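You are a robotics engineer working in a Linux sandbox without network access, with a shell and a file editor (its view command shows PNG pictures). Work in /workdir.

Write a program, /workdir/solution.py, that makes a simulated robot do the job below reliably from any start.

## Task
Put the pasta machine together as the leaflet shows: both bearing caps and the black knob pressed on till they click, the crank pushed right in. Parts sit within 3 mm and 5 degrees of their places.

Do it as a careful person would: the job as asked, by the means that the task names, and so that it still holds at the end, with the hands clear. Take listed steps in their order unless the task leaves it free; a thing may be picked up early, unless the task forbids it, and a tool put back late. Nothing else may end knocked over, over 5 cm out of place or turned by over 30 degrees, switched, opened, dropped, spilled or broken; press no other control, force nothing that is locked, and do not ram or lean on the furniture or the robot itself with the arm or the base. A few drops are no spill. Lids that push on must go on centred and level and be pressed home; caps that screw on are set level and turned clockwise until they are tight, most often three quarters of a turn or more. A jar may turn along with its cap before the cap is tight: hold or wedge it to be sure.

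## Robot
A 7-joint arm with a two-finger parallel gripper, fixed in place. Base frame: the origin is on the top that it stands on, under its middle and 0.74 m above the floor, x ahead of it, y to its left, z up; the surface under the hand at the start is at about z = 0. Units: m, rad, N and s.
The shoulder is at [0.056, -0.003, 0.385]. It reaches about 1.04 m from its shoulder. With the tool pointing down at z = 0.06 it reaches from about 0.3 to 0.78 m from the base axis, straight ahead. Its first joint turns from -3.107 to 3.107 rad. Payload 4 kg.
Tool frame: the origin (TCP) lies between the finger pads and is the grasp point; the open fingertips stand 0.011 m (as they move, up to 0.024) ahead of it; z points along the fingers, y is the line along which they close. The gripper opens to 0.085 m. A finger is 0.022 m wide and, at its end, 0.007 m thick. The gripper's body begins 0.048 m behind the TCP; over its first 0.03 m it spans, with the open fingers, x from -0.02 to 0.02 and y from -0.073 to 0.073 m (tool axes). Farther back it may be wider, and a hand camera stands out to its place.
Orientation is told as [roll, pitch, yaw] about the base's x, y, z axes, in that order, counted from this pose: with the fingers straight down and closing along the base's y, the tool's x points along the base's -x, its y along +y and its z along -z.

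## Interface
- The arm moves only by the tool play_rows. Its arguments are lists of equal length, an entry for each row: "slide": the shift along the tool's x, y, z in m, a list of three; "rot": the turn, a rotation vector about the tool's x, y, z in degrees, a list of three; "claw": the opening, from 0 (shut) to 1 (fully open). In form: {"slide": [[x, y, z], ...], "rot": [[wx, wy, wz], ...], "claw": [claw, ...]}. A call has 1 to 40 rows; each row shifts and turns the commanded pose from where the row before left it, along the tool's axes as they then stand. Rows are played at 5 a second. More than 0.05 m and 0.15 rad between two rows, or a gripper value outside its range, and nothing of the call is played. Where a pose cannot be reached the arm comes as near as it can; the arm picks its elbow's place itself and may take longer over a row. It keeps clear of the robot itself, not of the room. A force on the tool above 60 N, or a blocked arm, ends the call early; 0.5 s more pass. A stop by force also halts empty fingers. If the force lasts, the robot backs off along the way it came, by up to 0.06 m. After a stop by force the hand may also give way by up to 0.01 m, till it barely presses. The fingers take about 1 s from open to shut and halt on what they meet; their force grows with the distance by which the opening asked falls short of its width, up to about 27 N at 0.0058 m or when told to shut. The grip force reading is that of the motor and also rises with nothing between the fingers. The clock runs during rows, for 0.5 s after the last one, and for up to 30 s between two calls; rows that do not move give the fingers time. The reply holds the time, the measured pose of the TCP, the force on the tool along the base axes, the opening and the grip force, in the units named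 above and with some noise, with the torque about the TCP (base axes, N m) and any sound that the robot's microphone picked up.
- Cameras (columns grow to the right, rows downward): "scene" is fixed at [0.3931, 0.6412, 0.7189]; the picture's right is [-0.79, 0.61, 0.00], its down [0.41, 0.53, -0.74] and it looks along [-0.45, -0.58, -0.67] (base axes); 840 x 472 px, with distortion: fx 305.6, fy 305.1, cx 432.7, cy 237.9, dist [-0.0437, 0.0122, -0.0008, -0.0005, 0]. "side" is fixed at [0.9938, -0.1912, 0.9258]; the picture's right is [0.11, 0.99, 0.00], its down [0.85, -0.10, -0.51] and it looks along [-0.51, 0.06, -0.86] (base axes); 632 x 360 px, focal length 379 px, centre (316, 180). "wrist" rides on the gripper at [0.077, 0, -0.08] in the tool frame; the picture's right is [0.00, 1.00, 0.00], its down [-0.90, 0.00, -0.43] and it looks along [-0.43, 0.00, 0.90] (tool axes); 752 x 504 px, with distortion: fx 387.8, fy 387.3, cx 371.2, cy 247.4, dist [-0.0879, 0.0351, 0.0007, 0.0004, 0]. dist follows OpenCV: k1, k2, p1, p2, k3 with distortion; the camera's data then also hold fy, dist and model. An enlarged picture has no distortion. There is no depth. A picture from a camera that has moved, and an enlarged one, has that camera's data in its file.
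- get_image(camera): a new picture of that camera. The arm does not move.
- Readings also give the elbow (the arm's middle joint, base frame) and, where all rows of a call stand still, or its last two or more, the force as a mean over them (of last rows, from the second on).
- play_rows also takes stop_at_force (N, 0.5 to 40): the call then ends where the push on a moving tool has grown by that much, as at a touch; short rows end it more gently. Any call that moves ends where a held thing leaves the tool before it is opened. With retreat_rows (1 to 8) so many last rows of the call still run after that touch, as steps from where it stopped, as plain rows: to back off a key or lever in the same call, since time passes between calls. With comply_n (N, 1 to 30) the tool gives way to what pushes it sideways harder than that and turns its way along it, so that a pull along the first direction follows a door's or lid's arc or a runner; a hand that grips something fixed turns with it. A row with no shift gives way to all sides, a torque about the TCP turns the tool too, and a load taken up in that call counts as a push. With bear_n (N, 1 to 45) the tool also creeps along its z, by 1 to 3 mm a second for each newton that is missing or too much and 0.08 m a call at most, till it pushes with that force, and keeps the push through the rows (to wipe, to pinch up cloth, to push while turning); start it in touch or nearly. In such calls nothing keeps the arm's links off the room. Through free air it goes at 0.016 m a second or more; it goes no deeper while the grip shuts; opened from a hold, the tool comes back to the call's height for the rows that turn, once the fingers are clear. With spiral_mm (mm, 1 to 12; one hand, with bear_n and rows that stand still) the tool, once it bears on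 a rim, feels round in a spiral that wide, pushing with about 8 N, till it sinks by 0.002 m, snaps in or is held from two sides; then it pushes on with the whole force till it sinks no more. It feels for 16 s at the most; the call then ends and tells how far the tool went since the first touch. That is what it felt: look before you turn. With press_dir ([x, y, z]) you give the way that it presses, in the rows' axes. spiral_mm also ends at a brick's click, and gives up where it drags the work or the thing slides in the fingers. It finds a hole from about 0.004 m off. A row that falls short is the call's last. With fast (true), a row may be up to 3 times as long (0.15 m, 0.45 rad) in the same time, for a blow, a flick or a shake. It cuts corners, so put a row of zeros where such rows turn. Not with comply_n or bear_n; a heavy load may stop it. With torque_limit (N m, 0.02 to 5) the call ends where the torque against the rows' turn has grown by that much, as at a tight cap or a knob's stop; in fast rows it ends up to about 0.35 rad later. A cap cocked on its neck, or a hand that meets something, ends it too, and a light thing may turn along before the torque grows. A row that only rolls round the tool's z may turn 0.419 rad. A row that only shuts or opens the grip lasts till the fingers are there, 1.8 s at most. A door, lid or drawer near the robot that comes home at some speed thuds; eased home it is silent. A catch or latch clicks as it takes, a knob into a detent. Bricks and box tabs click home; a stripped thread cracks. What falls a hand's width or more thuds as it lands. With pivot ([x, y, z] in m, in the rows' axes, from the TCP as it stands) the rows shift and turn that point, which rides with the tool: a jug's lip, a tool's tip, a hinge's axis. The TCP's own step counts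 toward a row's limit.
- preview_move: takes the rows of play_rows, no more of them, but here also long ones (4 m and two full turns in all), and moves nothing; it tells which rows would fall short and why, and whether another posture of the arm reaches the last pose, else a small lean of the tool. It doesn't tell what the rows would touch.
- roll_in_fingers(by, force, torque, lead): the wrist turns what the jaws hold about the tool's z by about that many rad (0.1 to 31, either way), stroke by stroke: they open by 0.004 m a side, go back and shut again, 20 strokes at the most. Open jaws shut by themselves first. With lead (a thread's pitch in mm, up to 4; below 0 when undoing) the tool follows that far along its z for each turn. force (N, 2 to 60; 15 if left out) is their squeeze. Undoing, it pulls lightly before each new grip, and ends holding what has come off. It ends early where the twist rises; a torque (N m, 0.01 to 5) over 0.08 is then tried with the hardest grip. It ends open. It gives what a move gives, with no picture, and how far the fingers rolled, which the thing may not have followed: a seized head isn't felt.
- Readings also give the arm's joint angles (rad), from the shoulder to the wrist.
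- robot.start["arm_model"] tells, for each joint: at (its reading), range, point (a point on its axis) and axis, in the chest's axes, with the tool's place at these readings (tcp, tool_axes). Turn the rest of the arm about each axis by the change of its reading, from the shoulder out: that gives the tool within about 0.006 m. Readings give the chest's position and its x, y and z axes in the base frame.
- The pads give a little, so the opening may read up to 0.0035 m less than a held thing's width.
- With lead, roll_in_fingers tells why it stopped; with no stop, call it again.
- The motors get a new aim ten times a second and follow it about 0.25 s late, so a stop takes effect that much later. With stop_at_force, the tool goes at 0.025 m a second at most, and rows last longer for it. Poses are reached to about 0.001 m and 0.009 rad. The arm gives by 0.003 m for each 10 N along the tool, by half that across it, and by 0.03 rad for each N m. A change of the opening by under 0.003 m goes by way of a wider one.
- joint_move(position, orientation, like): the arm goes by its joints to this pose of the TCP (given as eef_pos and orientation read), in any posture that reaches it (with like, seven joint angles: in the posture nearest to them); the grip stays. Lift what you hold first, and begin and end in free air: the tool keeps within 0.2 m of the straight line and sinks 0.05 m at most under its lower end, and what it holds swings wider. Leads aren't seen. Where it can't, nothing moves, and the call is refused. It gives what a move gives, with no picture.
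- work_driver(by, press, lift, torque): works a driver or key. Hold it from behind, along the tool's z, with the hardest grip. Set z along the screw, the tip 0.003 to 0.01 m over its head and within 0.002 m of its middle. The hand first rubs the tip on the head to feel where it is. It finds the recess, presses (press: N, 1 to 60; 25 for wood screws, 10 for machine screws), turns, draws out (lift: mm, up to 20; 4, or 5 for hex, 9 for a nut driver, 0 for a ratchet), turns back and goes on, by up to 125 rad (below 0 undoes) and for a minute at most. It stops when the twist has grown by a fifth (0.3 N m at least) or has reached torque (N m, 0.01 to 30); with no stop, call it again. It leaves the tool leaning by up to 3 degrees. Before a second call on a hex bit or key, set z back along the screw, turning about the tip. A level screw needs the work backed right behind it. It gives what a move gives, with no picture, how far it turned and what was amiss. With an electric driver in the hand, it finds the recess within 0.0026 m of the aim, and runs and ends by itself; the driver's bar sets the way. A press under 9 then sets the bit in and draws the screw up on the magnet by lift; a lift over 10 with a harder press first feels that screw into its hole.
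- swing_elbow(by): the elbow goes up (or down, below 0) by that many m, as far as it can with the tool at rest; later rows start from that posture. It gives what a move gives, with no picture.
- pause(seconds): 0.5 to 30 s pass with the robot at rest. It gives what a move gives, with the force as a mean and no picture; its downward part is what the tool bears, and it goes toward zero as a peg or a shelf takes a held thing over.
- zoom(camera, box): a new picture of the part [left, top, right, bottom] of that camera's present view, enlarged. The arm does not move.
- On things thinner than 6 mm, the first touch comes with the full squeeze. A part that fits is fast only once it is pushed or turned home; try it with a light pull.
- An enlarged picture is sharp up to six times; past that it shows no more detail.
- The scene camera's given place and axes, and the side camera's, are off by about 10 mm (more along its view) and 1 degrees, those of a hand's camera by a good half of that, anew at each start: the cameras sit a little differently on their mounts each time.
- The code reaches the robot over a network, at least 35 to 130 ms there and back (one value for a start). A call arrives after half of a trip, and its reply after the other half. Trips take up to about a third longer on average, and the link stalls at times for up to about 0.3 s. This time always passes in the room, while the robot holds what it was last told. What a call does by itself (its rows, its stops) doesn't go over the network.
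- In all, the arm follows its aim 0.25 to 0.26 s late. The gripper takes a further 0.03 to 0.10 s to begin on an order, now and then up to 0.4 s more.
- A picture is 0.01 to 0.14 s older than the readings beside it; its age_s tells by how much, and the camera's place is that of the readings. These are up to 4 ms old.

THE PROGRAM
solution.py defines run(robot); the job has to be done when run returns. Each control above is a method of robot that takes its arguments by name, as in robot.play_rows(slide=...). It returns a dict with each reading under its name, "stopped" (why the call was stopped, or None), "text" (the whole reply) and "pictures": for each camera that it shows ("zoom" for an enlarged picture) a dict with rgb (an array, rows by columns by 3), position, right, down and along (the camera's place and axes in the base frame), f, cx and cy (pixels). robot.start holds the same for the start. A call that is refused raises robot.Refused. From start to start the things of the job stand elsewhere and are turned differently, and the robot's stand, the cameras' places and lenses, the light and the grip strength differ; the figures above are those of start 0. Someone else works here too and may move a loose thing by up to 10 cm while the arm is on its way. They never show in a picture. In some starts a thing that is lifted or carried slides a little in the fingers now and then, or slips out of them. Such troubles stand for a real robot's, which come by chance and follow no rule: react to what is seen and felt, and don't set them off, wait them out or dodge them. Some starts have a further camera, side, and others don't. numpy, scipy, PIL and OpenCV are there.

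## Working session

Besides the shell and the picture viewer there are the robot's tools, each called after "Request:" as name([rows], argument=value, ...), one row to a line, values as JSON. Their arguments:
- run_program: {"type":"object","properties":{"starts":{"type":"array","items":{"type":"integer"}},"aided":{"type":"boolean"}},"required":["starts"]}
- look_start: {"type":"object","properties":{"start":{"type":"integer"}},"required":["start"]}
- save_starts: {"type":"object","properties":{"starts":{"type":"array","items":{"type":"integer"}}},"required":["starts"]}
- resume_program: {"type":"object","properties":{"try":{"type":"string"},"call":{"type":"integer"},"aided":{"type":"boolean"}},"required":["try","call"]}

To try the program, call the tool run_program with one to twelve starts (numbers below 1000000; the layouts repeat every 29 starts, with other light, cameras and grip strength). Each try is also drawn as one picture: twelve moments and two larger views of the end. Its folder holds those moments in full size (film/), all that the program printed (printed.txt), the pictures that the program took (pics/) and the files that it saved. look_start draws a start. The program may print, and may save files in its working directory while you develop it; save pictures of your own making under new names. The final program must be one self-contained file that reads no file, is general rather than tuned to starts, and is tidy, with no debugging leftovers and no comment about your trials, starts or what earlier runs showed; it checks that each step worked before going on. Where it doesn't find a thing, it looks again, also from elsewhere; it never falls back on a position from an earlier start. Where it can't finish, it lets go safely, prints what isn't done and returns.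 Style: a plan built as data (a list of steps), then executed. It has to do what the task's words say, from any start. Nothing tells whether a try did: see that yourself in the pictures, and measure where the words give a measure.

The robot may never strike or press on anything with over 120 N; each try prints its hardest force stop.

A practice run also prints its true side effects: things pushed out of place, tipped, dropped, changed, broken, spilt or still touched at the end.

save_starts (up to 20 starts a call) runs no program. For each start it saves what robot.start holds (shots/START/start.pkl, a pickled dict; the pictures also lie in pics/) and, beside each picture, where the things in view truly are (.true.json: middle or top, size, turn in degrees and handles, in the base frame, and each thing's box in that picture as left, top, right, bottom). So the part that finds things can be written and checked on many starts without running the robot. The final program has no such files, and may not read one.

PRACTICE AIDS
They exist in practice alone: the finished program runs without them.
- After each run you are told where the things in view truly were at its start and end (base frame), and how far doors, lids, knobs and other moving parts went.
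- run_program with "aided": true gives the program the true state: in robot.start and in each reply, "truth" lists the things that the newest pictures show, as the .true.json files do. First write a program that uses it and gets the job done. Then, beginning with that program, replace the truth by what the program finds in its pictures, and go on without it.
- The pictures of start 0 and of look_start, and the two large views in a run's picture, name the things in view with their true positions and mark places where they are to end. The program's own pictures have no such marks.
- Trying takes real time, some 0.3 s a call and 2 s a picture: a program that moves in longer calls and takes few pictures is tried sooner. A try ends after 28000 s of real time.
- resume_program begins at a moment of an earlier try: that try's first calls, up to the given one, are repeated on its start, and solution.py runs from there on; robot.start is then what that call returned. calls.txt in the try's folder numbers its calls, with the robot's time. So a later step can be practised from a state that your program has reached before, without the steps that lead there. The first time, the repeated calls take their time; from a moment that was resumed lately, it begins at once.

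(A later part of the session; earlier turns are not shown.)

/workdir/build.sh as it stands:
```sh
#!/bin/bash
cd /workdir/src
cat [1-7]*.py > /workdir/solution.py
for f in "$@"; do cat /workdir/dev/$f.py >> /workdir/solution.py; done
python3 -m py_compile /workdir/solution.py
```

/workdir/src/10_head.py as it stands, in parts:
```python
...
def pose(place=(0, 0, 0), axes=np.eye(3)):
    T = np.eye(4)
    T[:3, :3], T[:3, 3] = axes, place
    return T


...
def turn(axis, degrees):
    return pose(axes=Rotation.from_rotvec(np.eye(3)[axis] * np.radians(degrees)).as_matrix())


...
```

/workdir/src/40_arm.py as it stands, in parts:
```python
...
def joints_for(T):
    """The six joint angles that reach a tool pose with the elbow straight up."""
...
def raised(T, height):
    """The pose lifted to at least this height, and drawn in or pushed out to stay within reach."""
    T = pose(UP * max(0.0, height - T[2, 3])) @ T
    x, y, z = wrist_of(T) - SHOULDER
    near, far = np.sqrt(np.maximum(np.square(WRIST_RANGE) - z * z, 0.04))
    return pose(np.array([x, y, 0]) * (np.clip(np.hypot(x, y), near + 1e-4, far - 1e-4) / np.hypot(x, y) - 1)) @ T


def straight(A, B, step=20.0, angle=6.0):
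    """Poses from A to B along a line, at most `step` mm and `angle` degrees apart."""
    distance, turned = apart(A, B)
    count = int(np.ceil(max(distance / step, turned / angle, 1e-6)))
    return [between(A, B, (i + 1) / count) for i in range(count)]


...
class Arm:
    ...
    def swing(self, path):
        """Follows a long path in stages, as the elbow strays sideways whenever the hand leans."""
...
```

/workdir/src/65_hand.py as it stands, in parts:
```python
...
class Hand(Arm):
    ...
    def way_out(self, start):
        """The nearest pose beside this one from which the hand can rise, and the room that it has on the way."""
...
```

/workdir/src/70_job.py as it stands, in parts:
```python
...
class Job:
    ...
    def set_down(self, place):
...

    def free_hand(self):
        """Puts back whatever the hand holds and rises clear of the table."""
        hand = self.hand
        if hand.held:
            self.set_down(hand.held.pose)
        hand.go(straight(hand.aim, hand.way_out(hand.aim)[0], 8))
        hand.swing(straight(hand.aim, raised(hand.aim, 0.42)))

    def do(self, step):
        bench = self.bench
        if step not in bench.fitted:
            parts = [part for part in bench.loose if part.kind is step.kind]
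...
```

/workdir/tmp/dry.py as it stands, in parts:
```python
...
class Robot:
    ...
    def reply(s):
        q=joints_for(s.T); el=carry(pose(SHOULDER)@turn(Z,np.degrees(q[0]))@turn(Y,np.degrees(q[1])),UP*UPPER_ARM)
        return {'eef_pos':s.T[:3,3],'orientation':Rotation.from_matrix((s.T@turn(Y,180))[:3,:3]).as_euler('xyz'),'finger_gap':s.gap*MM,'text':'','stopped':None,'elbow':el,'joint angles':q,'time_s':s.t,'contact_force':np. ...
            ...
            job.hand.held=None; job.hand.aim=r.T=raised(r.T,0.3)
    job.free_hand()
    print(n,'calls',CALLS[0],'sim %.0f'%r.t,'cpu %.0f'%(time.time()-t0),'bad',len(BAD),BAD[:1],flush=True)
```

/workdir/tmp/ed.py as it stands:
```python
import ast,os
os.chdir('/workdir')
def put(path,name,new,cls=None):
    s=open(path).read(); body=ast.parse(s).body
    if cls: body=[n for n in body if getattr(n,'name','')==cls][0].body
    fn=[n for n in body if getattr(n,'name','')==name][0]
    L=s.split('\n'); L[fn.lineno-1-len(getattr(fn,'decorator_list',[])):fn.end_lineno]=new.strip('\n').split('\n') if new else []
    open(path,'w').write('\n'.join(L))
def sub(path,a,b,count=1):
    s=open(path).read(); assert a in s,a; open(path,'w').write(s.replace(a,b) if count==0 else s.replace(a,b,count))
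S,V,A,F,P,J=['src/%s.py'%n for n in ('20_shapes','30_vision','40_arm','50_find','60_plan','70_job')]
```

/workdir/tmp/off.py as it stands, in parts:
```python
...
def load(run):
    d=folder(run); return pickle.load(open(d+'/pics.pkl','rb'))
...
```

```bash
cd /workdir/tmp && (python3 dry.py $(seq 1 14) > d1.txt 2>&1 & python3 dry.py $(seq 15 28) > d2.txt 2>&1; wait); cat d1.txt d2.txt | cut -c1-200; cat dry0.txt | cut -c1-200 | head -70
```

```text
1 calls 297 sim 562 cpu 16 bad 1 [('knob on till i', 296, array([-0.36,  0.87,  0.54, -0.25,  2.  , -0.79]), np.float64(0.7094024681735434))]
2 calls 295 sim 560 cpu 15 bad 1 [('knob on till i', 294, array([-0.36,  0.86,  0.54, -0.25,  2.  , -0.78]), np.float64(0.7090882271818925))]
3 calls 295 sim 574 cpu 16 bad 11 [('crumb tray bet', 26, array([ 0.58,  0.85,  2.29, -1.53,  0.09,  3.07]), np.float64(0.3198044539590523))]
4 calls 295 sim 564 cpu 15 bad 9 [('lid onto the h', 198, array([-0.02,  0.75,  2.38,  0.7 ,  0.1 , -3.03]), np.float64(0.29194606347738744))]
5 calls 295 sim 558 cpu 15 bad 2 [('crumb tray bet', 0, array([ 0.19,  0.53,  1.46, -0.  ,  1.16, -2.95]), np.float64(0.5525730792871232))]
6 calls 291 sim 552 cpu 15 bad 2 [('knob on till i', 290, array([ 0.5 ,  0.87,  0.6 , -0.22,  1.95, -0.69]), np.float64(0.7034709085225164))]
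7 calls 294 sim 557 cpu 13 bad 7 [('lid onto the h', 196, array([ 0.03,  0.75,  2.38,  0.86,  0.09, -3.08]), np.float64(0.2895460476882107))]
8 calls 293 sim 556 cpu 13 bad 15 [('crumb tray bet', 0, array([-0.11,  0.35,  1.5 ,  0.  ,  1.29,  3.03]), np.float64(0.5420358225318839))]
9 calls 291 sim 557 cpu 13 bad 10 [('lid onto the h', 195, array([ 0.09,  0.75,  2.37,  0.65,  0.1 , -2.99]), np.float64(0.29439882115105076))]
10 calls 292 sim 561 cpu 14 bad 17 [('crumb tray bet', 0, array([ 0.07,  0.51,  1.55, -0.  ,  1.08, -3.07]), np.float64(0.5309176431680912))]
11 calls 294 sim 552 cpu 12 bad 1 [('knob on till i', 293, array([-0.36,  0.86,  0.54, -0.25,  2.  , -0.78]), np.float64(0.7090882271819046))]
12 calls 293 sim 551 cpu 12 bad 1 [('knob on till i', 292, array([-0.36,  0.86,  0.54, -0.25,  2.  , -0.78]), np.float64(0.7090882271819112))]
13 calls 292 sim 551 cpu 12 bad 1 [('knob on till i', 291, array([-0.36,  0.86,  0.54, -0.25,  2.  , -0.78]), np.float64(0.7090882271818996))]
14 calls 296 sim 565 cpu 13 bad 1 [('knob on till i', 295, array([-0.36,  0.86,  0.54, -0.25,  2.  , -0.78]), np.float64(0.7092451888376338))]
15 calls 295 sim 567 cpu 17 bad 18 [('lid onto the h', 197, array([ 0.04,  0.78,  2.29,  0.65,  0.31, -2.98]), np.float64(0.3182697385314478))]
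16 calls 293 sim 556 cpu 15 bad 2 [('crumb tray bet', 0, array([ 0.18,  0.44,  1.64, -0.  ,  1.07, -2.96]), np.float64(0.5079308067487582))]
17 calls 309 sim 591 cpu 17 bad 18 [('lid onto the h', 199, array([-0.09,  0.78,  2.29,  0.69,  0.31, -2.96]), np.float64(0.3201696452499074))]
18 calls 293 sim 570 cpu 15 bad 9 [('lid onto the h', 195, array([ 0.08,  0.75,  2.38,  0.71,  0.09, -3.07]), np.float64(0.29026176221276756))]
19 calls 296 sim 561 cpu 15 bad 1 [('knob on till i', 295, array([-0.36,  0.86,  0.54, -0.25,  2.  , -0.78]), np.float64(0.7090882271819064))]
20 calls 292 sim 550 cpu 14 bad 1 [('knob on till i', 291, array([-0.36,  0.86,  0.54, -0.25,  2.  , -0.78]), np.float64(0.7092451888376312))]
21 calls 290 sim 562 cpu 13 bad 1 [('knob on till i', 289, array([-0.36,  0.86,  0.54, -0.25,  2.  , -0.78]), np.float64(0.7090882271819015))]
22 calls 295 sim 578 cpu 14 bad 10 [('lid onto the h', 198, array([ 0.12,  0.67,  2.44,  0.74,  0.11, -2.97]), np.float64(0.2705514534715793))]
23 calls 296 sim 587 cpu 14 bad 8 [('lid onto the h', 195, array([ 0.04,  0.75,  2.38,  0.84,  0.09, -3.08]), np.float64(0.2894652299967634))]
24 calls 293 sim 558 cpu 13 bad 9 [('lid onto the h', 195, array([ 0.1 ,  0.75,  2.37,  0.58,  0.1 , -3.03]), np.float64(0.293175607628078))]
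25 calls 291 sim 546 cpu 12 bad 1 [('knob on till i', 290, array([-0.36,  0.86,  0.54, -0.25,  2.  , -0.78]), np.float64(0.709245188837632))]
26 calls 294 sim 558 cpu 12 bad 1 [('knob on till i', 293, array([-0.36,  0.86,  0.54, -0.25,  2.  , -0.78]), np.float64(0.70924518883764))]
27 calls 290 sim 550 cpu 12 bad 1 [('knob on till i', 289, array([-0.36,  0.87,  0.54, -0.25,  2.  , -0.79]), np.float64(0.7094024681735264))]
28 calls 289 sim 561 cpu 13 bad 2 [('knob on till i', 288, array([-0.29,  0.92,  0.49, -0.23,  2.01, -0.71]), np.float64(0.7138169995061108))]
   0 0s STEP crumb tray between the rails
   2 2s travel 0.00 38 [0. 0. 0.] 8 [0. 0. 0.] 8
   4 11s travel 0.00 16 [0. 0. 0.] 8 [0. 0. 0.] 8
   5 15s travel 0.00 13 [0. 0. 0.] 8 [0. 0. 0.] 8
   6 19s travel 0.00 9 [0. 0. 0.] 8 [0. 0. 0.] 8
   7 22s travel 0.00 13 [0. 0. 0.] 8 [0. 0. 0.] 8
   8 26s travel 0.00 13 [0. 0. 0.] 8 [0. 0. 0.] 8
   9 30s frame 3
   9 30s travel 0.00 10 [0. 0. 0.] 8 [0. 0. 0.] 8
  12 35s travel 0.15 16 [0. 0. 0.] 8 [0. 0. 0.] 8
  14 40s travel 0.00 9 [0. 0. 0.] 8 [0. 0. 0.] 8
  15 43s travel 0.00 42 [0. 0. 0.] 8 [0. 0. 0.] 8
  17 53s travel 0.15 8 [0. 0. 0.] 8 [0. 0. 0.] 8
  18 56s travel 0.18 15 [0. 0. 0.] 8 [0. 0. 0.] 8
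  21 62s frame 9
  21 62s grip 2.99 <[ 3.4   0.   29.76] [180. -10.   0.]> [ 0.19  0.9   2.09  0.47  0.29 -2.75] [-0.48  0.94  1.8   0.1   0.57 -2.92]
  21 62s travel 0.15 16 [0. 0. 0.] 8 [0. 0. 0.] 8
  25 69s travel 0.09 3 [0. 0. 0.] 8 [0. 0. 0.] 8
  30 75s closed 56.00 0 [0. 0. 0.] [[-0. -0.  0.] [-0.  0.  0.]] [ 0.19  0.9   2.09  0.47  0.29 -2.75]
  31 76s travel 0.18 13 [0. 0. 0.] 8 [0. 0. 0.] 8
  35 85s entered 105 [[  0.   0. 101.] [-0. -0. -0.]] 
  38 92s entered 3 [[ 0.  0. -1.] [-0. -0. -0.]] 
  39 93s down [[ 0.   0.  -2.5] [-0. -0. -0.]]  [-0.48  0.94  1.8   0.1   0.57 -2.93]
  40 94s open 64.00 [0. 0. 0.] 
  41 95s travel 0.09 2 [0. 0. 0.] 8 [0. 0. 0.] 8
  43 97s travel 0.12 24 [0. 0. 0.] 8 [0. 0. 0.] 8
  45 104s seated crumb tray<[ 434.64 -179.92   10.1 ] [  0.   0. 135.]> None None 1.00 [[0. 0. 0.] [0. 0. 0.]]
  45 104s STEP rear scraper into its slots
  45 104s grip 0.77 <[-3.22 -0.   26.37] [180.  -5. 180.]> [-0.39  1.3   0.81 -0.04  0.95  0.37] [-0.46  0.74  2.06 -0.11  0.26  0.43]
  45 104s travel 0.15 20 [0. 0. 0.] 8 [0. 0. 0.] 8
  48 111s travel 0.09 3 [0. 0. 0.] 8 [0. 0. 0.] 8
  53 117s closed 16.00 0 [0. 0. 0.] [[-0.  0. -0.] [-0. -0.  0.]] [-0.39  1.3   0.81 -0.04  0.95  0.37]
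  54 118s travel 0.18 14 [0. 0. 0.] 8 [0. 0. 0.] 8
  58 127s entered 49 [[ 0.  0. 45.] [-0. -0. -0.]] 
  60 132s down [[ 0.   0.  -2.5] [-0. -0. -0.]]  [-0.46  0.74  2.06 -0.11  0.26  0.43]
  61 133s open 22.00 [0. 0. 0.] 
  62 134s travel 0.15 3 [0. 0. 0.] 8 [0. 0. 0.] 8
  64 137s travel 0.00 16 [0. 0. 0.] 8 [0. 0. 0.] 8
  65 141s seated scraper<[ 425.09 -189.47   65.9 ] [  0.   0. 135.]> None None 1.00 [[0. 0. 0.] [0. 0. 0.]]
  65 141s STEP front scraper into its slots
  65 141s grip 3.40 <[-3.22 -0.   26.37] [180.  -5. 180.]> [-0.3   1.4   0.57 -0.06  1.1   0.7 ] [-0.4   0.75  2.03 -0.12  0.29  0.5 ]
  65 141s travel 0.00 17 [0. 0. 0.] 8 [0. 0. 0.] 8
  67 147s travel 0.09 3 [0. 0. 0.] 8 [0. 0. 0.] 8
  72 153s closed 16.00 0 [0. 0. 0.] [[ 0.  0. -0.] [-0. -0.  0.]] [-0.3   1.4   0.57 -0.06  1.1   0.7 ]
  73 153s travel 0.18 16 [0. 0. 0.] 8 [0. 0. 0.] 8
  77 163s entered 49 [[ 0.  0. 45.] [-0. -0. -0.]] 
  79 167s down [[ 0.   0.  -2.5] [-0. -0. -0.]]  [-0.4   0.75  2.03 -0.12  0.28  0.5 ]
  80 168s open 20.00 [0. 0. 0.] 
  81 169s travel 0.15 3 [0. 0. 0.] 8 [0. 0. 0.] 8
  83 172s travel 0.00 16 [0. 0. 0.] 8 [0. 0. 0.] 8
  84 177s seated scraper<[ 444.18 -170.37   65.9 ] [  0.   0. 135.]> None None 1.00 [[0. 0. 0.] [0. 0. 0.]]
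  84 177s STEP rear roller into its slots
  84 177s grip 0.74 <[ 1.56 -0.   17.87] [180.  -5. 180.]> [-0.58  1.2   1.02 -0.03  0.84  0.31] [-0.46  0.68  2.07 -0.09  0.31  0.42]
  84 177s travel 0.00 16 [0. 0. 0.] 8 [0. 0. 0.] 8
  86 182s travel 0.00 4 [0. 0. 0.] 8 [0. 0. 0.] 8
  91 188s closed 25.00 0 [0. 0. 0.] [[-0.  0. -0.] [-0. -0.  0.]] [-0.58  1.2   1.02 -0.03  0.84  0.31]
  92 189s travel 0.18 12 [0. 0. 0.] 8 [0. 0. 0.] 8
  96 198s entered 32 [[ 0.  0. 28.] [-0. -0. -0.]] 
  98 202s down [[ 0.   0.  -2.5] [-0. -0. -0.]]  [-0.46  0.69  2.07 -0.1   0.3   0.42]
  99 202s open 31.00 [0. 0. 0.] 
 100 203s travel 0.15 3 [0. 0. 0.] 8 [0. 0. 0.] 8
 102 206s travel 0.00 16 [0. 0. 0.] 8 [0. 0. 0.] 8
 103 210s seated steel roller<[ 425.09 -189.47   95.  ] [  0.   0. 135.]> None None 1.00 [[0. 0. 0.] [0. 0. 0.]]
 103 210s STEP front roller into its slots
 103 210s grip 3.82 <[ 3.27 -0.   18.55] [180. -10. 180.]> [-0.48  1.19  1.06 -0.1   0.73  0.46] [ 0.08  1.06  1.59 -0.71  1.19  1.31]
 103 210s travel 0.00 17 [0. 0. 0.] 8 [0. 0. 0.] 8
 105 216s travel 0.00 4 [0. 0. 0.] 8 [0. 0. 0.] 8
 110 222s closed 25.00 0 [0. 0. 0.] [[-0.  0. -0.] [-0. -0.  0.]] [-0.48  1.19  1.06 -0.1   0.73  0.46]
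 111 223s travel 0.21 13 [0. 0. 0.] 8 [0. 0. 0.] 8
 117 233s entered 32 [[ 0.   20.81 18.74] [-0. -0. -0.]] 
```

```bash
cd /workdir/tmp && cat > g2.py <<'E'
from off import *
for n in range(29):
    s=pickle.load(open('/workdir/shots/%d/start.pkl'%n,'rb'))
    T=pose(s['eef_pos'],Rotation.from_euler('xyz',s['orientation']).as_matrix())@turn(Y,180)
    print(n,np.array(s['eef_pos']),np.array(s['orientation']),np.array(s['joint angles']),joints_for(T), list(s['pictures']))
print([j['range'] for j in s['arm_model']['joints']] if 'joints' in s['arm_model'] else s['arm_model'])
E
python3 g2.py
```

```text
0 [ 0.28 -0.31  0.38] [0. 0. 0.] [-0.91  0.2   0.08  1.71 -0.02  1.23 -2.15] [-0.97  0.21  1.71  0.    1.23  2.17] ['scene', 'wrist', 'side']
1 [ 0.36 -0.33  0.36] [0. 0. 0.] [-0.78  0.36  0.06  1.56 -0.02  1.22 -2.29] [-0.82  0.36  1.56  0.    1.22  2.32] ['scene', 'wrist', 'side']
2 [ 0.53 -0.11  0.34] [0. 0. 0.] [ 0.3   0.57  0.88  1.49 -0.45  1.29 -2.52] [-0.23  0.47  1.47  0.    1.2   2.91] ['scene', 'wrist', 'side']
3 [0.42 0.11 0.32] [0. 0. 0.] [-0.42  0.44 -1.    1.82  0.41  1.11  2.41] [ 0.3   0.26  1.84 -0.    1.04 -2.84] ['scene', 'wrist', 'side']
4 [0.53 0.14 0.33] [0. 0. 0.] [-0.22  0.64 -0.88  1.46  0.5   1.28  2.44] [ 0.29  0.48  1.48 -0.    1.18 -2.85] ['scene', 'wrist', 'side']
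5 [0.55 0.09 0.31] [0. 0. 0.] [-0.35  0.71 -0.97  1.45  0.6   1.29  2.48] [ 0.18  0.52  1.47 -0.    1.15 -2.96] ['scene', 'wrist', 'side']
6 [0.44 0.17 0.3 ] [0. 0. 0.] [-0.01  0.45 -0.62  1.76  0.3   1.03  2.42] [ 0.43  0.37  1.77 -0.    1.   -2.71] ['scene', 'wrist', 'side']
7 [0.48 0.25 0.34] [0. 0. 0.] [ 0.22  0.55 -0.51  1.43  0.27  1.24  2.38] [ 0.54  0.49  1.45 -0.    1.21 -2.6 ] ['scene', 'wrist', 'side']
8 [ 0.51 -0.04  0.38] [0. 0. 0.] [ 0.41  0.42  0.76  1.51 -0.29  1.33 -2.76] [-0.1   0.36  1.49  0.    1.29  3.04] ['scene', 'wrist', 'side']
9 [0.52 0.13 0.35] [0. 0. 0.] [-0.26  0.61 -0.92  1.45  0.49  1.32  2.46] [ 0.27  0.45  1.47 -0.    1.22 -2.87] ['scene', 'wrist', 'side']
10 [0.54 0.03 0.29] [0. 0. 0.] [-0.54  0.77 -1.08  1.52  0.69  1.27  2.51] [ 0.05  0.51  1.55 -0.    1.08 -3.09] ['scene', 'wrist', 'side']
11 [ 0.28 -0.36  0.3 ] [0. 0. 0.] [-0.94  0.38  0.12  1.75 -0.05  1.02 -2.07] [-1.02  0.38  1.75  0.    1.01  2.12] ['scene', 'wrist', 'side']
12 [ 0.33 -0.42  0.35] [0. 0. 0.] [-0.83  0.48  0.27  1.4  -0.13  1.27 -2.03] [-1.    0.48  1.39  0.    1.27  2.14] ['scene', 'wrist', 'side']
13 [ 0.29 -0.35  0.35] [0. 0. 0.] [-0.94  0.33  0.07  1.66 -0.02  1.16 -2.12] [-0.99  0.33  1.65  0.    1.16  2.15] ['scene', 'wrist', 'side']
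14 [0.5  0.31 0.31] [0. 0. 0.] [ 0.49  0.64 -0.21  1.28  0.13  1.24  2.44] [ 0.61  0.62  1.29 -0.    1.23 -2.53] ['scene', 'wrist', 'side']
15 [ 0.52 -0.17  0.29] [0. 0. 0.] [ 0.07  0.59  0.7   1.56 -0.4   1.14 -2.43] [-0.36  0.52  1.54  0.    1.08  2.78] ['scene', 'wrist', 'side']
16 [0.51 0.07 0.31] [0. 0. 0.] [-0.46  0.65 -1.03  1.62  0.59  1.21  2.44] [ 0.17  0.43  1.64 -0.    1.07 -2.97] ['scene', 'wrist', 'side']
17 [ 0.36 -0.23  0.33] [0. 0. 0.] [-0.4   0.24  0.33  1.85 -0.09  1.07 -2.38] [-0.66  0.24  1.84  0.    1.06  2.48] ['scene', 'wrist', 'side']
18 [0.45 0.09 0.39] [0. 0. 0.] [-0.39  0.36 -0.87  1.62  0.29  1.29  2.62] [ 0.24  0.25  1.64 -0.    1.25 -2.9 ] ['scene', 'wrist', 'side']
19 [ 0.42 -0.34  0.35] [0. 0. 0.] [-0.64  0.49  0.18  1.4  -0.09  1.26 -2.31] [-0.75  0.49  1.39  0.    1.25  2.39] ['scene', 'wrist', 'side']
20 [0.48 0.25 0.36] [0. 0. 0.] [ 0.29  0.5  -0.38  1.38  0.18  1.3   2.46] [ 0.53  0.47  1.39 -0.    1.29 -2.61] ['scene', 'wrist', 'side']
21 [ 0.45 -0.3   0.35] [0. 0. 0.] [-0.48  0.48  0.27  1.41 -0.13  1.26 -2.38] [-0.65  0.48  1.4   0.    1.26  2.49] ['scene', 'wrist', 'side']
22 [0.46 0.29 0.39] [0. 0. 0.] [ 0.48  0.47 -0.23  1.32  0.1   1.36  2.44] [ 0.62  0.46  1.33 -0.    1.35 -2.52] ['scene', 'wrist', 'side']
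23 [ 0.45 -0.11  0.37] [0. 0. 0.] [ 0.24  0.31  0.7   1.68 -0.21  1.23 -2.64] [-0.28  0.27  1.66  0.    1.21  2.87] ['scene', 'wrist', 'side']
24 [0.45 0.09 0.39] [ 0. -0.  0.] [-0.61  0.6  -1.38  1.61  0.59  1.43  2.31] [ 0.23  0.25  1.64 -0.    1.25 -2.91] ['scene', 'wrist', 'side']
25 [0.45 0.31 0.38] [0. 0. 0.] [ 0.58  0.47 -0.14  1.33  0.07  1.34  2.42] [ 0.67  0.47  1.34 -0.    1.34 -2.47] ['scene', 'wrist', 'side']
26 [0.52 0.15 0.36] [0. 0. 0.] [-0.17  0.6  -0.84  1.4   0.45  1.34  2.46] [ 0.32  0.46  1.42 -0.    1.26 -2.83] ['scene', 'wrist', 'side']
27 [ 0.44 -0.32  0.28] [0. 0. 0.] [-0.54  0.56  0.24  1.53 -0.15  1.07 -2.32] [-0.69  0.56  1.53  0.    1.06  2.45] ['scene', 'wrist', 'side']
28 [ 0.5  -0.21  0.36] [0. 0. 0.] [-0.1   0.5   0.58  1.43 -0.28  1.29 -2.44] [-0.45  0.47  1.41  0.    1.26  2.69] ['scene', 'wrist', 'side']
{'at': [-0.09652, 0.49986, 0.58102, 1.42855, -0.27698, 1.29521, -2.44468], 'range': [[-3.05433, 3.05433], [-2.19911, 2.19911], [-3.05433, 3.05433], [0.03491, 2.53073], [-3.05433, 3.05433], [-2.04204, 2.04204], [-3.05433, 3.05433]], 'point': [[0.06, 0.0, -0.1283], [0.0595, -0.0053, 0.0], [0.1592, -0.0214, 0.1847], [0.2632, -0.0261, 0.3676], [0.4206, -0.1498, 0.3092], [0.4989, -0.215, 0.2804], [0.499, -0.2149, 0.1129]], 'axis': [[0.0, 0.0, 1.0], [0.0963, 0.9954, 0.0], [-0.4771, 0.0462, -0.8776], [0.56, 0.7856, -0.2631], [-0.7381, 0.6173, 0.2723], [0.6415, 0.7671, 0.0001], [0.0001, -0.0001, 1.0]], 'slides': [False, False, False, False, False, False, False], 'tcp': [0.499, -0.2148, -0.0291], 'tool_axes': [[-1.0, -0.0004, 0.0001], [-0.0004, 1.0, 0.0001], [-0.0001, 0.0001, -1.0]]}
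```

```bash
cd /workdir/tmp && cat > e.py <<'E'
from ed import *
put(J,'free_hand','''
    def free_hand(self):
        """Puts back whatever the hand holds, rises clear of the table and unwinds the wrist a little."""
        hand = self.hand
        if hand.held:
            self.set_down(hand.held.pose)
        beside = hand.way_out(hand.aim)[0]
        top = raised(beside, 0.42)
        unwound = top @ turn(Z, 10 * hand.reply['joint angles'][-1])
        hand.swing(straight(hand.aim, beside, 8) + straight(beside, top) + straight(top, unwound))
''','Job')
E
python3 e.py && python3 dry.py 10 && cd .. && ./build.sh dbg
```

```text
10 calls 289 sim 559 cpu 14 bad 18 [('crumb tray bet', 0, array([ 0.07,  0.51,  1.55, -0.  ,  1.08, -3.07]), np.float64(0.5309176431680912))]
```

Request:
run_program(starts=[31,32,33,34,35,57])

```text
start 31: the program ran to its end; ended at 966 s after 612 calls; force stops 0; side effects: none; picture: runs/021_start31/film.png
truly, at the start (base frame, m): crumb tray middle [0.358, 0.158, 0.01], turned 138.0 degrees; scraper middle [0.754, -0.272, 0.012], turned 131.0 degrees; steel roller middle [0.689, -0.342, 0.02], turned 42.0 degrees; scraper middle [0.716, -0.288, 0.012], turned 135.0 degrees; steel roller middle [0.644, -0.382, 0.02], turned 42.0 degrees; hopper middle [0.537, -0.459, 0.023], turned 148.0 degrees; hopper lid middle [0.292, 0.069, 0.017], turned 135.0 degrees; noodle attachment middle [0.23, 0.018, 0.026], turned 139.0 degrees; crank middle [0.182, -0.157, 0.009], turned 139.0 degrees; bearing cap middle [0.617, -0.086, 0.021], turned -163.0 degrees; bearing cap middle [0.515, -0.006, 0.021], turned -113.0 degrees; gap knob middle [0.637, -0.185, 0.01], turned -69.0 degrees; pasta machine frame middle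 [0.455, -0.172, 0.058], turned 135.0 degrees; roller rest middle [0.667, -0.362, 0.007], turned 132.0 degrees; leaflet middle [0.313, -0.515, 0.133], turned 143.0 degrees
truly, at the end (base frame, m): crumb tray middle [0.437, -0.174, 0.02], turned 131.0 degrees; scraper middle [0.447, -0.165, 0.078], turned -49.0 degrees; steel roller middle [0.446, -0.164, 0.095], turned -139.0 degrees; scraper middle [0.427, -0.183, 0.078], turned -49.0 degrees; steel roller middle [0.427, -0.183, 0.095], turned 41.0 degrees; hopper middle [0.437, -0.174, 0.136], turned 131.0 degrees; hopper lid middle [0.437, -0.174, 0.169], turned 132.0 degrees; noodle attachment middle [0.491, -0.127, 0.066], turned 131.0 degrees; crank middle [0.186, -0.159, 0.009], turned 139.0 degrees; bearing cap middle [0.381, -0.11, 0.122], turned 131.0 degrees; bearing cap middle [0.492, -0.237, 0.122], turned 131.0 degrees; gap knob middle [0.637, -0.185, 0.01], turned -69.0 degrees
89 TROUBLE rear scraper i - it is not where it was
445 TROUBLE crank right in - it is out of sight
483 TROUBLE crank right in - it is out of sight
520 TROUBLE crank right in - it is out of sight
554 TROUBLE crank right in - it is out of sight
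597 TROUBLE crank right in - it is out of sight
611 TROUBLE crank right in - the frame was not found
Not done: crank right into its socket (the frame was not found).
Not done: knob on till it clicks.

start 32: the program ran to its end; ended at 393 s after 242 calls; force stops 0; side effects: none; picture: runs/021_start32/film.png
truly, at the start (base frame, m): crumb tray middle [0.342, 0.151, 0.01], turned 125.0 degrees; scraper middle [0.781, -0.273, 0.012], turned 149.0 degrees; steel roller middle [0.666, -0.322, 0.02], turned 48.0 degrees; scraper middle [0.718, -0.297, 0.012], turned 134.0 degrees; steel roller middle [0.625, -0.366, 0.02], turned 48.0 degrees; hopper middle [0.599, -0.474, 0.023], turned 128.0 degrees; hopper lid middle [0.331, 0.029, 0.017], turned 131.0 degrees; noodle attachment middle [0.238, 0.003, 0.026], turned 133.0 degrees; crank middle [0.137, -0.2, 0.009], turned 144.0 degrees; bearing cap middle [0.554, -0.072, 0.021], turned -129.0 degrees; bearing cap middle [0.438, 0.029, 0.021], turned -147.0 degrees; gap knob middle [0.645, -0.112, 0.01], turned -47.0 degrees; pasta machine frame middle [0.455, -0.172, 0.058], turned 135.0 degrees
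truly, at the end (base frame, m): crumb tray middle [0.435, -0.18, 0.02], turned -45.0 degrees; scraper middle [0.444, -0.17, 0.078], turned -45.0 degrees; steel roller middle [0.445, -0.17, 0.095], turned -135.0 degrees; scraper middle [0.425, -0.189, 0.078], turned 135.0 degrees; steel roller middle [0.426, -0.19, 0.095], turned 45.0 degrees; hopper middle [0.599, -0.474, 0.023], turned 128.0 degrees; hopper lid middle [0.331, 0.029, 0.017], turned 131.0 degrees; noodle attachment middle [0.238, 0.003, 0.026], turned 133.0 degrees; crank middle [0.137, -0.2, 0.009], turned 144.0 degrees; bearing cap middle [0.554, -0.072, 0.021], turned -129.0 degrees; bearing cap middle [0.438, 0.029, 0.021], turned -147.0 degrees; gap knob middle [0.645, -0.112, 0.01], turned -47.0 degrees
241 TROUBLE left bearing c - it is not where it was
242 TROUBLE left bearing c - the hand is hemmed in
242 TROUBLE left bearing c - the hand is hemmed in
242 TROUBLE left bearing c - the hand is hemmed in
242 TROUBLE left bearing c - the hand is hemmed in
242 TROUBLE left bearing c - the hand is hemmed in
Not done: left bearing cap on till it clicks (the hand is hemmed in).
Not done: right bearing cap on till it clicks.
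Not done: hopper onto the pins of the caps.
Not done: lid onto the hopper.
Not done: noodle attachment onto the front pins.
Not done: crank right into its socket.
Not done: knob on till it clicks.

start 33: the program ran to its end; ended at 708 s after 391 calls; force stops 0; side effects: none; picture: runs/021_start33/film.png
truly, at the start (base frame, m): crumb tray middle [0.377, 0.093, 0.01], turned 136.0 degrees; scraper middle [0.78, -0.252, 0.012], turned 137.0 degrees; steel roller middle [0.659, -0.342, 0.02], turned 43.0 degrees; scraper middle [0.73, -0.277, 0.012], turned 134.0 degrees; steel roller middle [0.614, -0.382, 0.02], turned 43.0 degrees; hopper middle [0.584, -0.46, 0.023], turned 134.0 degrees; hopper lid middle [0.326, 0.016, 0.017], turned 133.0 degrees; noodle attachment middle [0.25, -0.024, 0.026], turned 134.0 degrees; crank middle [0.198, -0.252, 0.009], turned 135.0 degrees; bearing cap middle [0.565, -0.051, 0.021], turned -137.0 degrees; bearing cap middle [0.466, -0.01, 0.021], turned -145.0 degrees; gap knob middle [0.616, -0.089, 0.01], turned -25.0 degrees; pasta machine frame middle [0.455, -0.172, 0.058], turned 135.0 degrees; leaflet middle [0.441, -0.56, 0.133], turned 140.0 degrees; roller rest middle [0.637, -0.362, 0.007], turned 133.0 degrees
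truly, at the end (base frame, m): crumb tray middle [0.429, -0.183, 0.02], turned 139.0 degrees; scraper middle [0.438, -0.173, 0.078], turned -41.0 degrees; steel roller middle [0.438, -0.174, 0.095], turned -131.0 degrees; scraper middle [0.42, -0.194, 0.078], turned 139.0 degrees; steel roller middle [0.419, -0.194, 0.095], turned 49.0 degrees; hopper middle [0.584, -0.46, 0.023], turned 134.0 degrees; hopper lid middle [0.326, 0.016, 0.017], turned 133.0 degrees; noodle attachment middle [0.25, -0.024, 0.026], turned 134.0 degrees; crank middle [0.198, -0.252, 0.009], turned 135.0 degrees; bearing cap middle [0.464, -0.097, 0.031], turned -178.0 degrees; bearing cap middle [0.492, -0.238, 0.122], turned 139.0 degrees; gap knob middle [0.616, -0.089, 0.01], turned -25.0 degrees
267 TROUBLE right bearing  - it slipped out of the fingers
294 TROUBLE right bearing  - it is not where it was
305 TROUBLE right bearing  - it is not where it was
343 TROUBLE right bearing  - the fingers did not close on it
378 TROUBLE right bearing  - there is no way to hold it
390 TROUBLE right bearing  - it is not where it was
Not done: right bearing cap on till it clicks (it is not where it was).
Not done: hopper onto the pins of the caps.
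Not done: lid onto the hopper.
Not done: noodle attachment onto the front pins.
Not done: crank right into its socket.
Not done: knob on till it clicks.

start 34: the program ran to its end; ended at 735 s after 480 calls; force stops 0; side effects: none; picture: runs/021_start34/film.png
truly, at the start (base frame, m): crumb tray middle [0.372, 0.121, 0.01], turned 130.0 degrees; scraper middle [0.767, -0.26, 0.012], turned 142.0 degrees; steel roller middle [0.656, -0.342, 0.02], turned 55.0 degrees; scraper middle [0.715, -0.307, 0.012], turned 140.0 degrees; steel roller middle [0.622, -0.391, 0.02], turned 55.0 degrees; hopper middle [0.483, -0.378, 0.023], turned 134.0 degrees; hopper lid middle [0.313, 0.043, 0.017], turned 133.0 degrees; noodle attachment middle [0.242, 0.008, 0.026], turned 135.0 degrees; crank middle [0.182, -0.107, 0.009], turned 114.0 degrees; bearing cap middle [0.588, -0.085, 0.021], turned -135.0 degrees; bearing cap middle [0.473, 0.033, 0.021], turned -142.0 degrees; gap knob middle [0.682, -0.157, 0.01], turned -70.0 degrees; pasta machine frame middle [0.455, -0.172, 0.058], turned 135.0 degrees
truly, at the end (base frame, m): crumb tray middle [0.437, -0.175, 0.02], turned 132.0 degrees; scraper middle [0.447, -0.165, 0.078], turned -49.0 degrees; steel roller middle [0.446, -0.165, 0.095], turned -139.0 degrees; scraper middle [0.426, -0.183, 0.078], turned 131.0 degrees; steel roller middle [0.426, -0.182, 0.095], turned 41.0 degrees; hopper middle [0.437, -0.174, 0.136], turned 131.0 degrees; hopper lid middle [0.437, -0.174, 0.169], turned -48.0 degrees; noodle attachment middle [0.49, -0.126, 0.066], turned 131.0 degrees; crank middle [0.185, -0.112, 0.009], turned 114.0 degrees; bearing cap middle [0.381, -0.11, 0.122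], turned 131.0 degrees; bearing cap middle [0.492, -0.237, 0.122], turned 131.0 degrees; gap knob middle [0.682, -0.157, 0.01], turned -70.0 degrees
435 TROUBLE crank right in - it is out of sight
451 TROUBLE crank right in - the frame was not found
458 TROUBLE crank right in - the frame was not found
465 TROUBLE crank right in - the frame was not found
472 TROUBLE crank right in - the frame was not found
479 TROUBLE crank right in - the frame was not found
Not done: crank right into its socket (the frame was not found).
Not done: knob on till it clicks.

start 35: the program ran to its end; ended at 746 s after 418 calls; force stops 0; side effects: none; picture: runs/021_start35/film.png
truly, at the start (base frame, m): crumb tray middle [0.211, 0.336, 0.01], turned -170.0 degrees; scraper middle [0.693, 0.378, 0.012], turned 179.0 degrees; steel roller middle [0.687, 0.227, 0.02], turned 98.0 degrees; scraper middle [0.687, 0.311, 0.012], turned 169.0 degrees; steel roller middle [0.696, 0.168, 0.02], turned 98.0 degrees; hopper middle [0.622, 0.039, 0.023], turned 177.0 degrees; hopper lid middle [0.122, 0.251, 0.017], turned -180.0 degrees; noodle attachment middle [0.192, 0.157, 0.026], turned 167.0 degrees; crank middle [0.286, -0.025, 0.009], turned -148.0 degrees; bearing cap middle [0.47, 0.345, 0.021], turned -118.0 degrees; bearing cap middle [0.352, 0.318, 0.021], turned -76.0 degrees; gap knob middle [0.54, 0.356, 0.01], turned -4.0 degrees; pasta machine frame middle [0.444, 0.2, 0.058], turned -180.0 degrees
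truly, at the end (base frame, m): crumb tray middle [0.434, 0.179, 0.02], turned -180.0 degrees; scraper middle [0.436, 0.194, 0.078], turned -180.0 degrees; steel roller middle [0.435, 0.193, 0.095], turned -90.0 degrees; scraper middle [0.436, 0.166, 0.078], turned -180.0 degrees; steel roller middle [0.436, 0.166, 0.095], turned 90.0 degrees; hopper middle [0.554, 0.119, 0.027], turned -156.0 degrees; hopper lid middle [0.122, 0.251, 0.017], turned -180.0 degrees; noodle attachment middle [0.192, 0.157, 0.026], turned 167.0 degrees; crank middle [0.286, -0.025, 0.009], turned -148.0 degrees; bearing cap middle [0.351, 0.18, 0.122], turned -180.0 degrees; bearing cap middle [0.519, 0.18, 0.122], turned 180.0 degrees; gap knob middle [0.54, 0.356, 0.01], turned -4.0 degrees; pasta machine frame middle [0.444, 0.2, 0.058], turned -180.0 degrees
43 TROUBLE crumb tray bet - it is not where it was
112 TROUBLE rear scraper i - it slipped out of the fingers
364 TROUBLE hopper onto th - it slipped out of the fingers
372 TROUBLE hopper onto th - there is no way to hold it
380 TROUBLE hopper onto th - there is no way to hold it
403 TROUBLE hopper onto th - it was not found
410 TROUBLE hopper onto th - there is no way to hold it
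417 TROUBLE hopper onto th - there is no way to hold it
Not done: hopper onto the pins of the caps (there is no way to hold it).
Not done: lid onto the hopper.
Not done: noodle attachment onto the front pins.
Not done: crank right into its socket.
Not done: knob on till it clicks.

start 57: the program ran to its end; ended at 1019 s after 630 calls; force stops 0; side effects: none; picture: runs/021_start57/film.png
truly, at the start (base frame, m): crumb tray middle [0.397, 0.168, 0.01], turned 134.0 degrees; scraper middle [0.797, -0.208, 0.012], turned 125.0 degrees; steel roller middle [0.707, -0.333, 0.02], turned 44.0 degrees; scraper middle [0.719, -0.265, 0.012], turned 131.0 degrees; steel roller middle [0.664, -0.375, 0.02], turned 44.0 degrees; hopper middle [0.594, -0.41, 0.023], turned 135.0 degrees; hopper lid middle [0.354, 0.046, 0.017], turned 134.0 degrees; noodle attachment middle [0.217, 0.061, 0.026], turned 140.0 degrees; crank middle [0.177, -0.189, 0.009], turned 163.0 degrees; bearing cap middle [0.623, -0.072, 0.021], turned -105.0 degrees; bearing cap middle [0.475, 0.044, 0.021], turned -156.0 degrees; gap knob middle [0.691, -0.1, 0.01], turned -79.0 degrees
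truly, at the end (base frame, m): crumb tray middle [0.472, -0.139, 0.02], turned -49.0 degrees; scraper middle [0.482, -0.128, 0.078], turned -49.0 degrees; steel roller middle [0.482, -0.128, 0.095], turned -139.0 degrees; scraper middle [0.461, -0.146, 0.078], turned 131.0 degrees; steel roller middle [0.462, -0.146, 0.095], turned 41.0 degrees; hopper middle [0.472, -0.138, 0.136], turned 131.0 degrees; hopper lid middle [0.472, -0.139, 0.169], turned 131.0 degrees; noodle attachment middle [0.526, -0.09, 0.066], turned 131.0 degrees; crank middle [0.188, -0.19, 0.009], turned 161.0 degrees; bearing cap middle [0.417, -0.074, 0.122], turned 131.0 degrees; bearing cap middle [0.527, -0.201, 0.122], turned 130.0 degrees; gap knob middle [0.691, -0.1, 0.01], turned -79.0 degrees
113 TROUBLE front scraper  - there is no way to hold it
207 TROUBLE rear roller in - it does not go in
265 TROUBLE rear roller in - it does not go in
585 TROUBLE crank right in - it is out of sight
601 TROUBLE crank right in - the frame was not found
608 TROUBLE crank right in - the frame was not found
615 TROUBLE crank right in - the frame was not found
622 TROUBLE crank right in - the frame was not found
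629 TROUBLE crank right in - the frame was not found
Not done: crank right into its socket (the frame was not found).
Not done: knob on till it clicks.
```

```bash
cd /workdir; grep -n "local\|STEP\|TROUBLE\|STOPPED\|elbow\|raised" runs/021_start34/log.txt | cut -c1-260 | head -70
```

```text
1:   0 0s STEP crumb tray between the rails
2:   1 3s elbow -0.10 [-0.27  0.55 -0.84  1.24  0.41  1.51  2.17]
3:   2 4s raised [-0.12  0.48 -0.54  1.25  0.24  1.47  2.3 ] [[ 0.18 -0.31 -0.2 ] [ 0.05 -0.01 -0.15]] out of reach, approached as far as the arm can: row 1
28:  19 56s elbow 0.08 [-0.23  0.8   0.48  1.66 -0.55  0.91 -1.31]
29:  20 57s raised [-0.29  0.78  0.38  1.66 -0.46  0.88 -1.38] [[1.13 1.57 0.04] [ 0.   -0.11  0.32]] out of reach, approached as far as the arm can: row 1
30:  21 59s elbow 0.09 [-0.17  0.81  0.52  1.62 -0.5   0.86 -1.7 ]
31:  22 60s raised [-0.24  0.78  0.41  1.62 -0.39  0.83 -1.79] [[-1.25 -0.08 -0.28] [-0.17 -0.11 -0.23]] out of reach, approached as far as the arm can: row 1
34:  27 74s elbow -0.13 [-1.08  0.68 -0.71  2.25  0.71  0.4   0.72]
35:  28 77s raised [-0.79  0.57 -0.3   2.26 -0.02  0.3   1.45] [[0.24 0.7  0.49] [-0.12 -0.09  0.04]] out of reach, approached as far as the arm can: row 1
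41:  37 92s elbow -0.10 [-0.19  0.65 -0.52  2.12  0.42  0.56  1.56]
42:  38 94s raised [ 0.12  0.58 -0.09  2.13 -0.07  0.52  2.05] [[-0.07 -0.18  0.1 ] [0.06 0.   0.17]] out of reach, approached as far as the arm can: row 1
53:  54 114s local [[-0.11  0.01  0.01] [-0.    0.   -0.02]] 0.95
70:  81 147s elbow 0.09 [ 0.11  0.9   0.47  1.76 -0.1   0.74  1.1 ]
71:  82 149s raised [-0.12  0.86  0.11  1.75  0.3   0.76  0.74] [[-0.71  0.4  -0.6 ] [ 0.23  0.12 -0.16]] out of reach, approached as far as the arm can: row 1
73:  83 149s local [[ 0.28 -0.08  0.09] [ 0.    0.01 -0.06]] 0.92
76:  83 149s STEP rear scraper into its slots
89:  98 174s local [[-0.04  0.03 -0.02] [ 0.   -0.    0.02]] 0.89
102: 115 196s local [[ 0.01 -0.01 -0.04] [ 0.01 -0.   -0.02]] 0.87
105: 115 196s STEP front scraper into its slots
115: 131 224s elbow -0.11 [-0.81  0.79 -0.55  1.74  0.39  0.9   2.45]
116: 132 226s raised [-0.65  0.73 -0.3   1.75  0.17  0.86  2.64] [[-0.78  0.64 -1.64] [-0.16  0.34  0.05]] out of reach, approached as far as the arm can: row 1
120: 133 226s local [[-0.11 -0.07  0.01] [-0.    0.   -0.03]] 0.91
133: 151 249s local [[-0.13  0.05  0.02] [-0.    0.   -0.03]] 0.83
136: 151 249s STEP rear roller into its slots
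146: 165 273s elbow 0.09 [-0.08  0.61  0.54  2.07 -0.59  0.52  0.24]
147: 166 275s raised [-0.17  0.59  0.41  2.06 -0.44  0.48  0.1 ] [[-1.14  1.    0.06] [ 0.11  0.21 -0.12]] out of reach, approached as far as the arm can: row 1
151: 167 275s local [[ 0.12  0.03 -0.03] [ 0.    0.   -0.02]] 0.90
164: 183 294s local [[ 0.03  0.17 -0.08] [ 0.01 -0.   -0.06]] 0.84
167: 183 294s STEP front roller into its slots
177: 200 318s elbow 0.13 [ 0.33  0.98  0.72  1.48 -0.03  1.15 -0.46]
178: 201 320s raised [ 0.01  0.88  0.14  1.47  0.42  1.22 -0.84] [[ 0.53 -0.12  0.51] [ 0.1  -0.18 -0.33]] out of reach, approached as far as the arm can: row 1
182: 203 322s local [[0.02 0.09 0.01] [0.  0.  0.1]] 0.69
195: 224 348s local [[ 0.19  0.1  -0.02] [-0.    0.   -0.03]] 0.84
198: 224 348s STEP left bearing cap on till it clicks
201: 225 352s elbow -0.09 [-0.25  0.72 -0.48  1.94  0.56  0.61  0.08]
202: 226 354s raised [ 0.01  0.66 -0.1   1.95  0.12  0.54  0.48] [[ 0.71 -0.96 -1.37] [0.01 0.11 0.03]] out of reach, approached as far as the arm can: row 1
213: 241 373s local [[ 0.    0.01 -0.01] [ 0. -0. -0.]] 0.92
228: 264 405s local [[-0.16  0.28 -0.05] [ 0.   -0.    0.01]] 0.87
231: 264 405s STEP right bearing cap on till it clicks
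244: 281 428s local [[ 0.18  0.34 -0.02] [ 0.    0.   -0.11]] 0.97
259: 304 458s local [[-0.17  0.03 -0.  ] [ 0.    0.   -0.04]] 0.87
262: 304 458s STEP hopper onto the pins of the caps
275: 321 483s local [[ 0.27  0.3  -0.  ] [ 0.    0.   -0.01]] 0.91
288: 337 501s local [[ 0.32  0.33 -0.04] [ 0.15 -0.07 -0.06]] 0.83
291: 337 501s STEP lid onto the hopper
294: 339 509s elbow -0.08 [-0.25  0.56 -0.45  2.4   0.55  0.33  1.66]
295: 340 511s raised [-0.13  0.53 -0.28  2.4   0.26  0.29  1.95] [[ 0.3  -0.6   0.65] [ 0.22 -0.1  -0.07]] out of reach, approached as far as the arm can: row 1
306: 354 536s local [[-0.4   0.14 -0.  ] [ 0.   -0.    0.04]] 0.89
319: 372 556s local [[-0.13  0.04 -0.  ] [ 0. -0. -0.]] 0.81
322: 372 556s STEP noodle attachment onto the front pins
335: 388 582s local [[ 0.03 -0.16  0.  ] [ 0.   -0.   -0.06]] 0.92
348: 406 603s local [[-0.1   0.01  0.02] [-0.    0.   -0.03]] 0.72
351: 406 603s STEP crank right into its socket
364: 423 628s local [[-0.41 -0.35 -0.02] [0.   0.   0.15]] 0.93
370: 435 638s TROUBLE it is out of sight 
384: 451 672s TROUBLE the frame was not found 
394: 458 687s TROUBLE the frame was not found 
404: 465 702s TROUBLE the frame was not found 
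414: 472 717s TROUBLE the frame was not found 
424: 479 732s TROUBLE the frame was not found 
```

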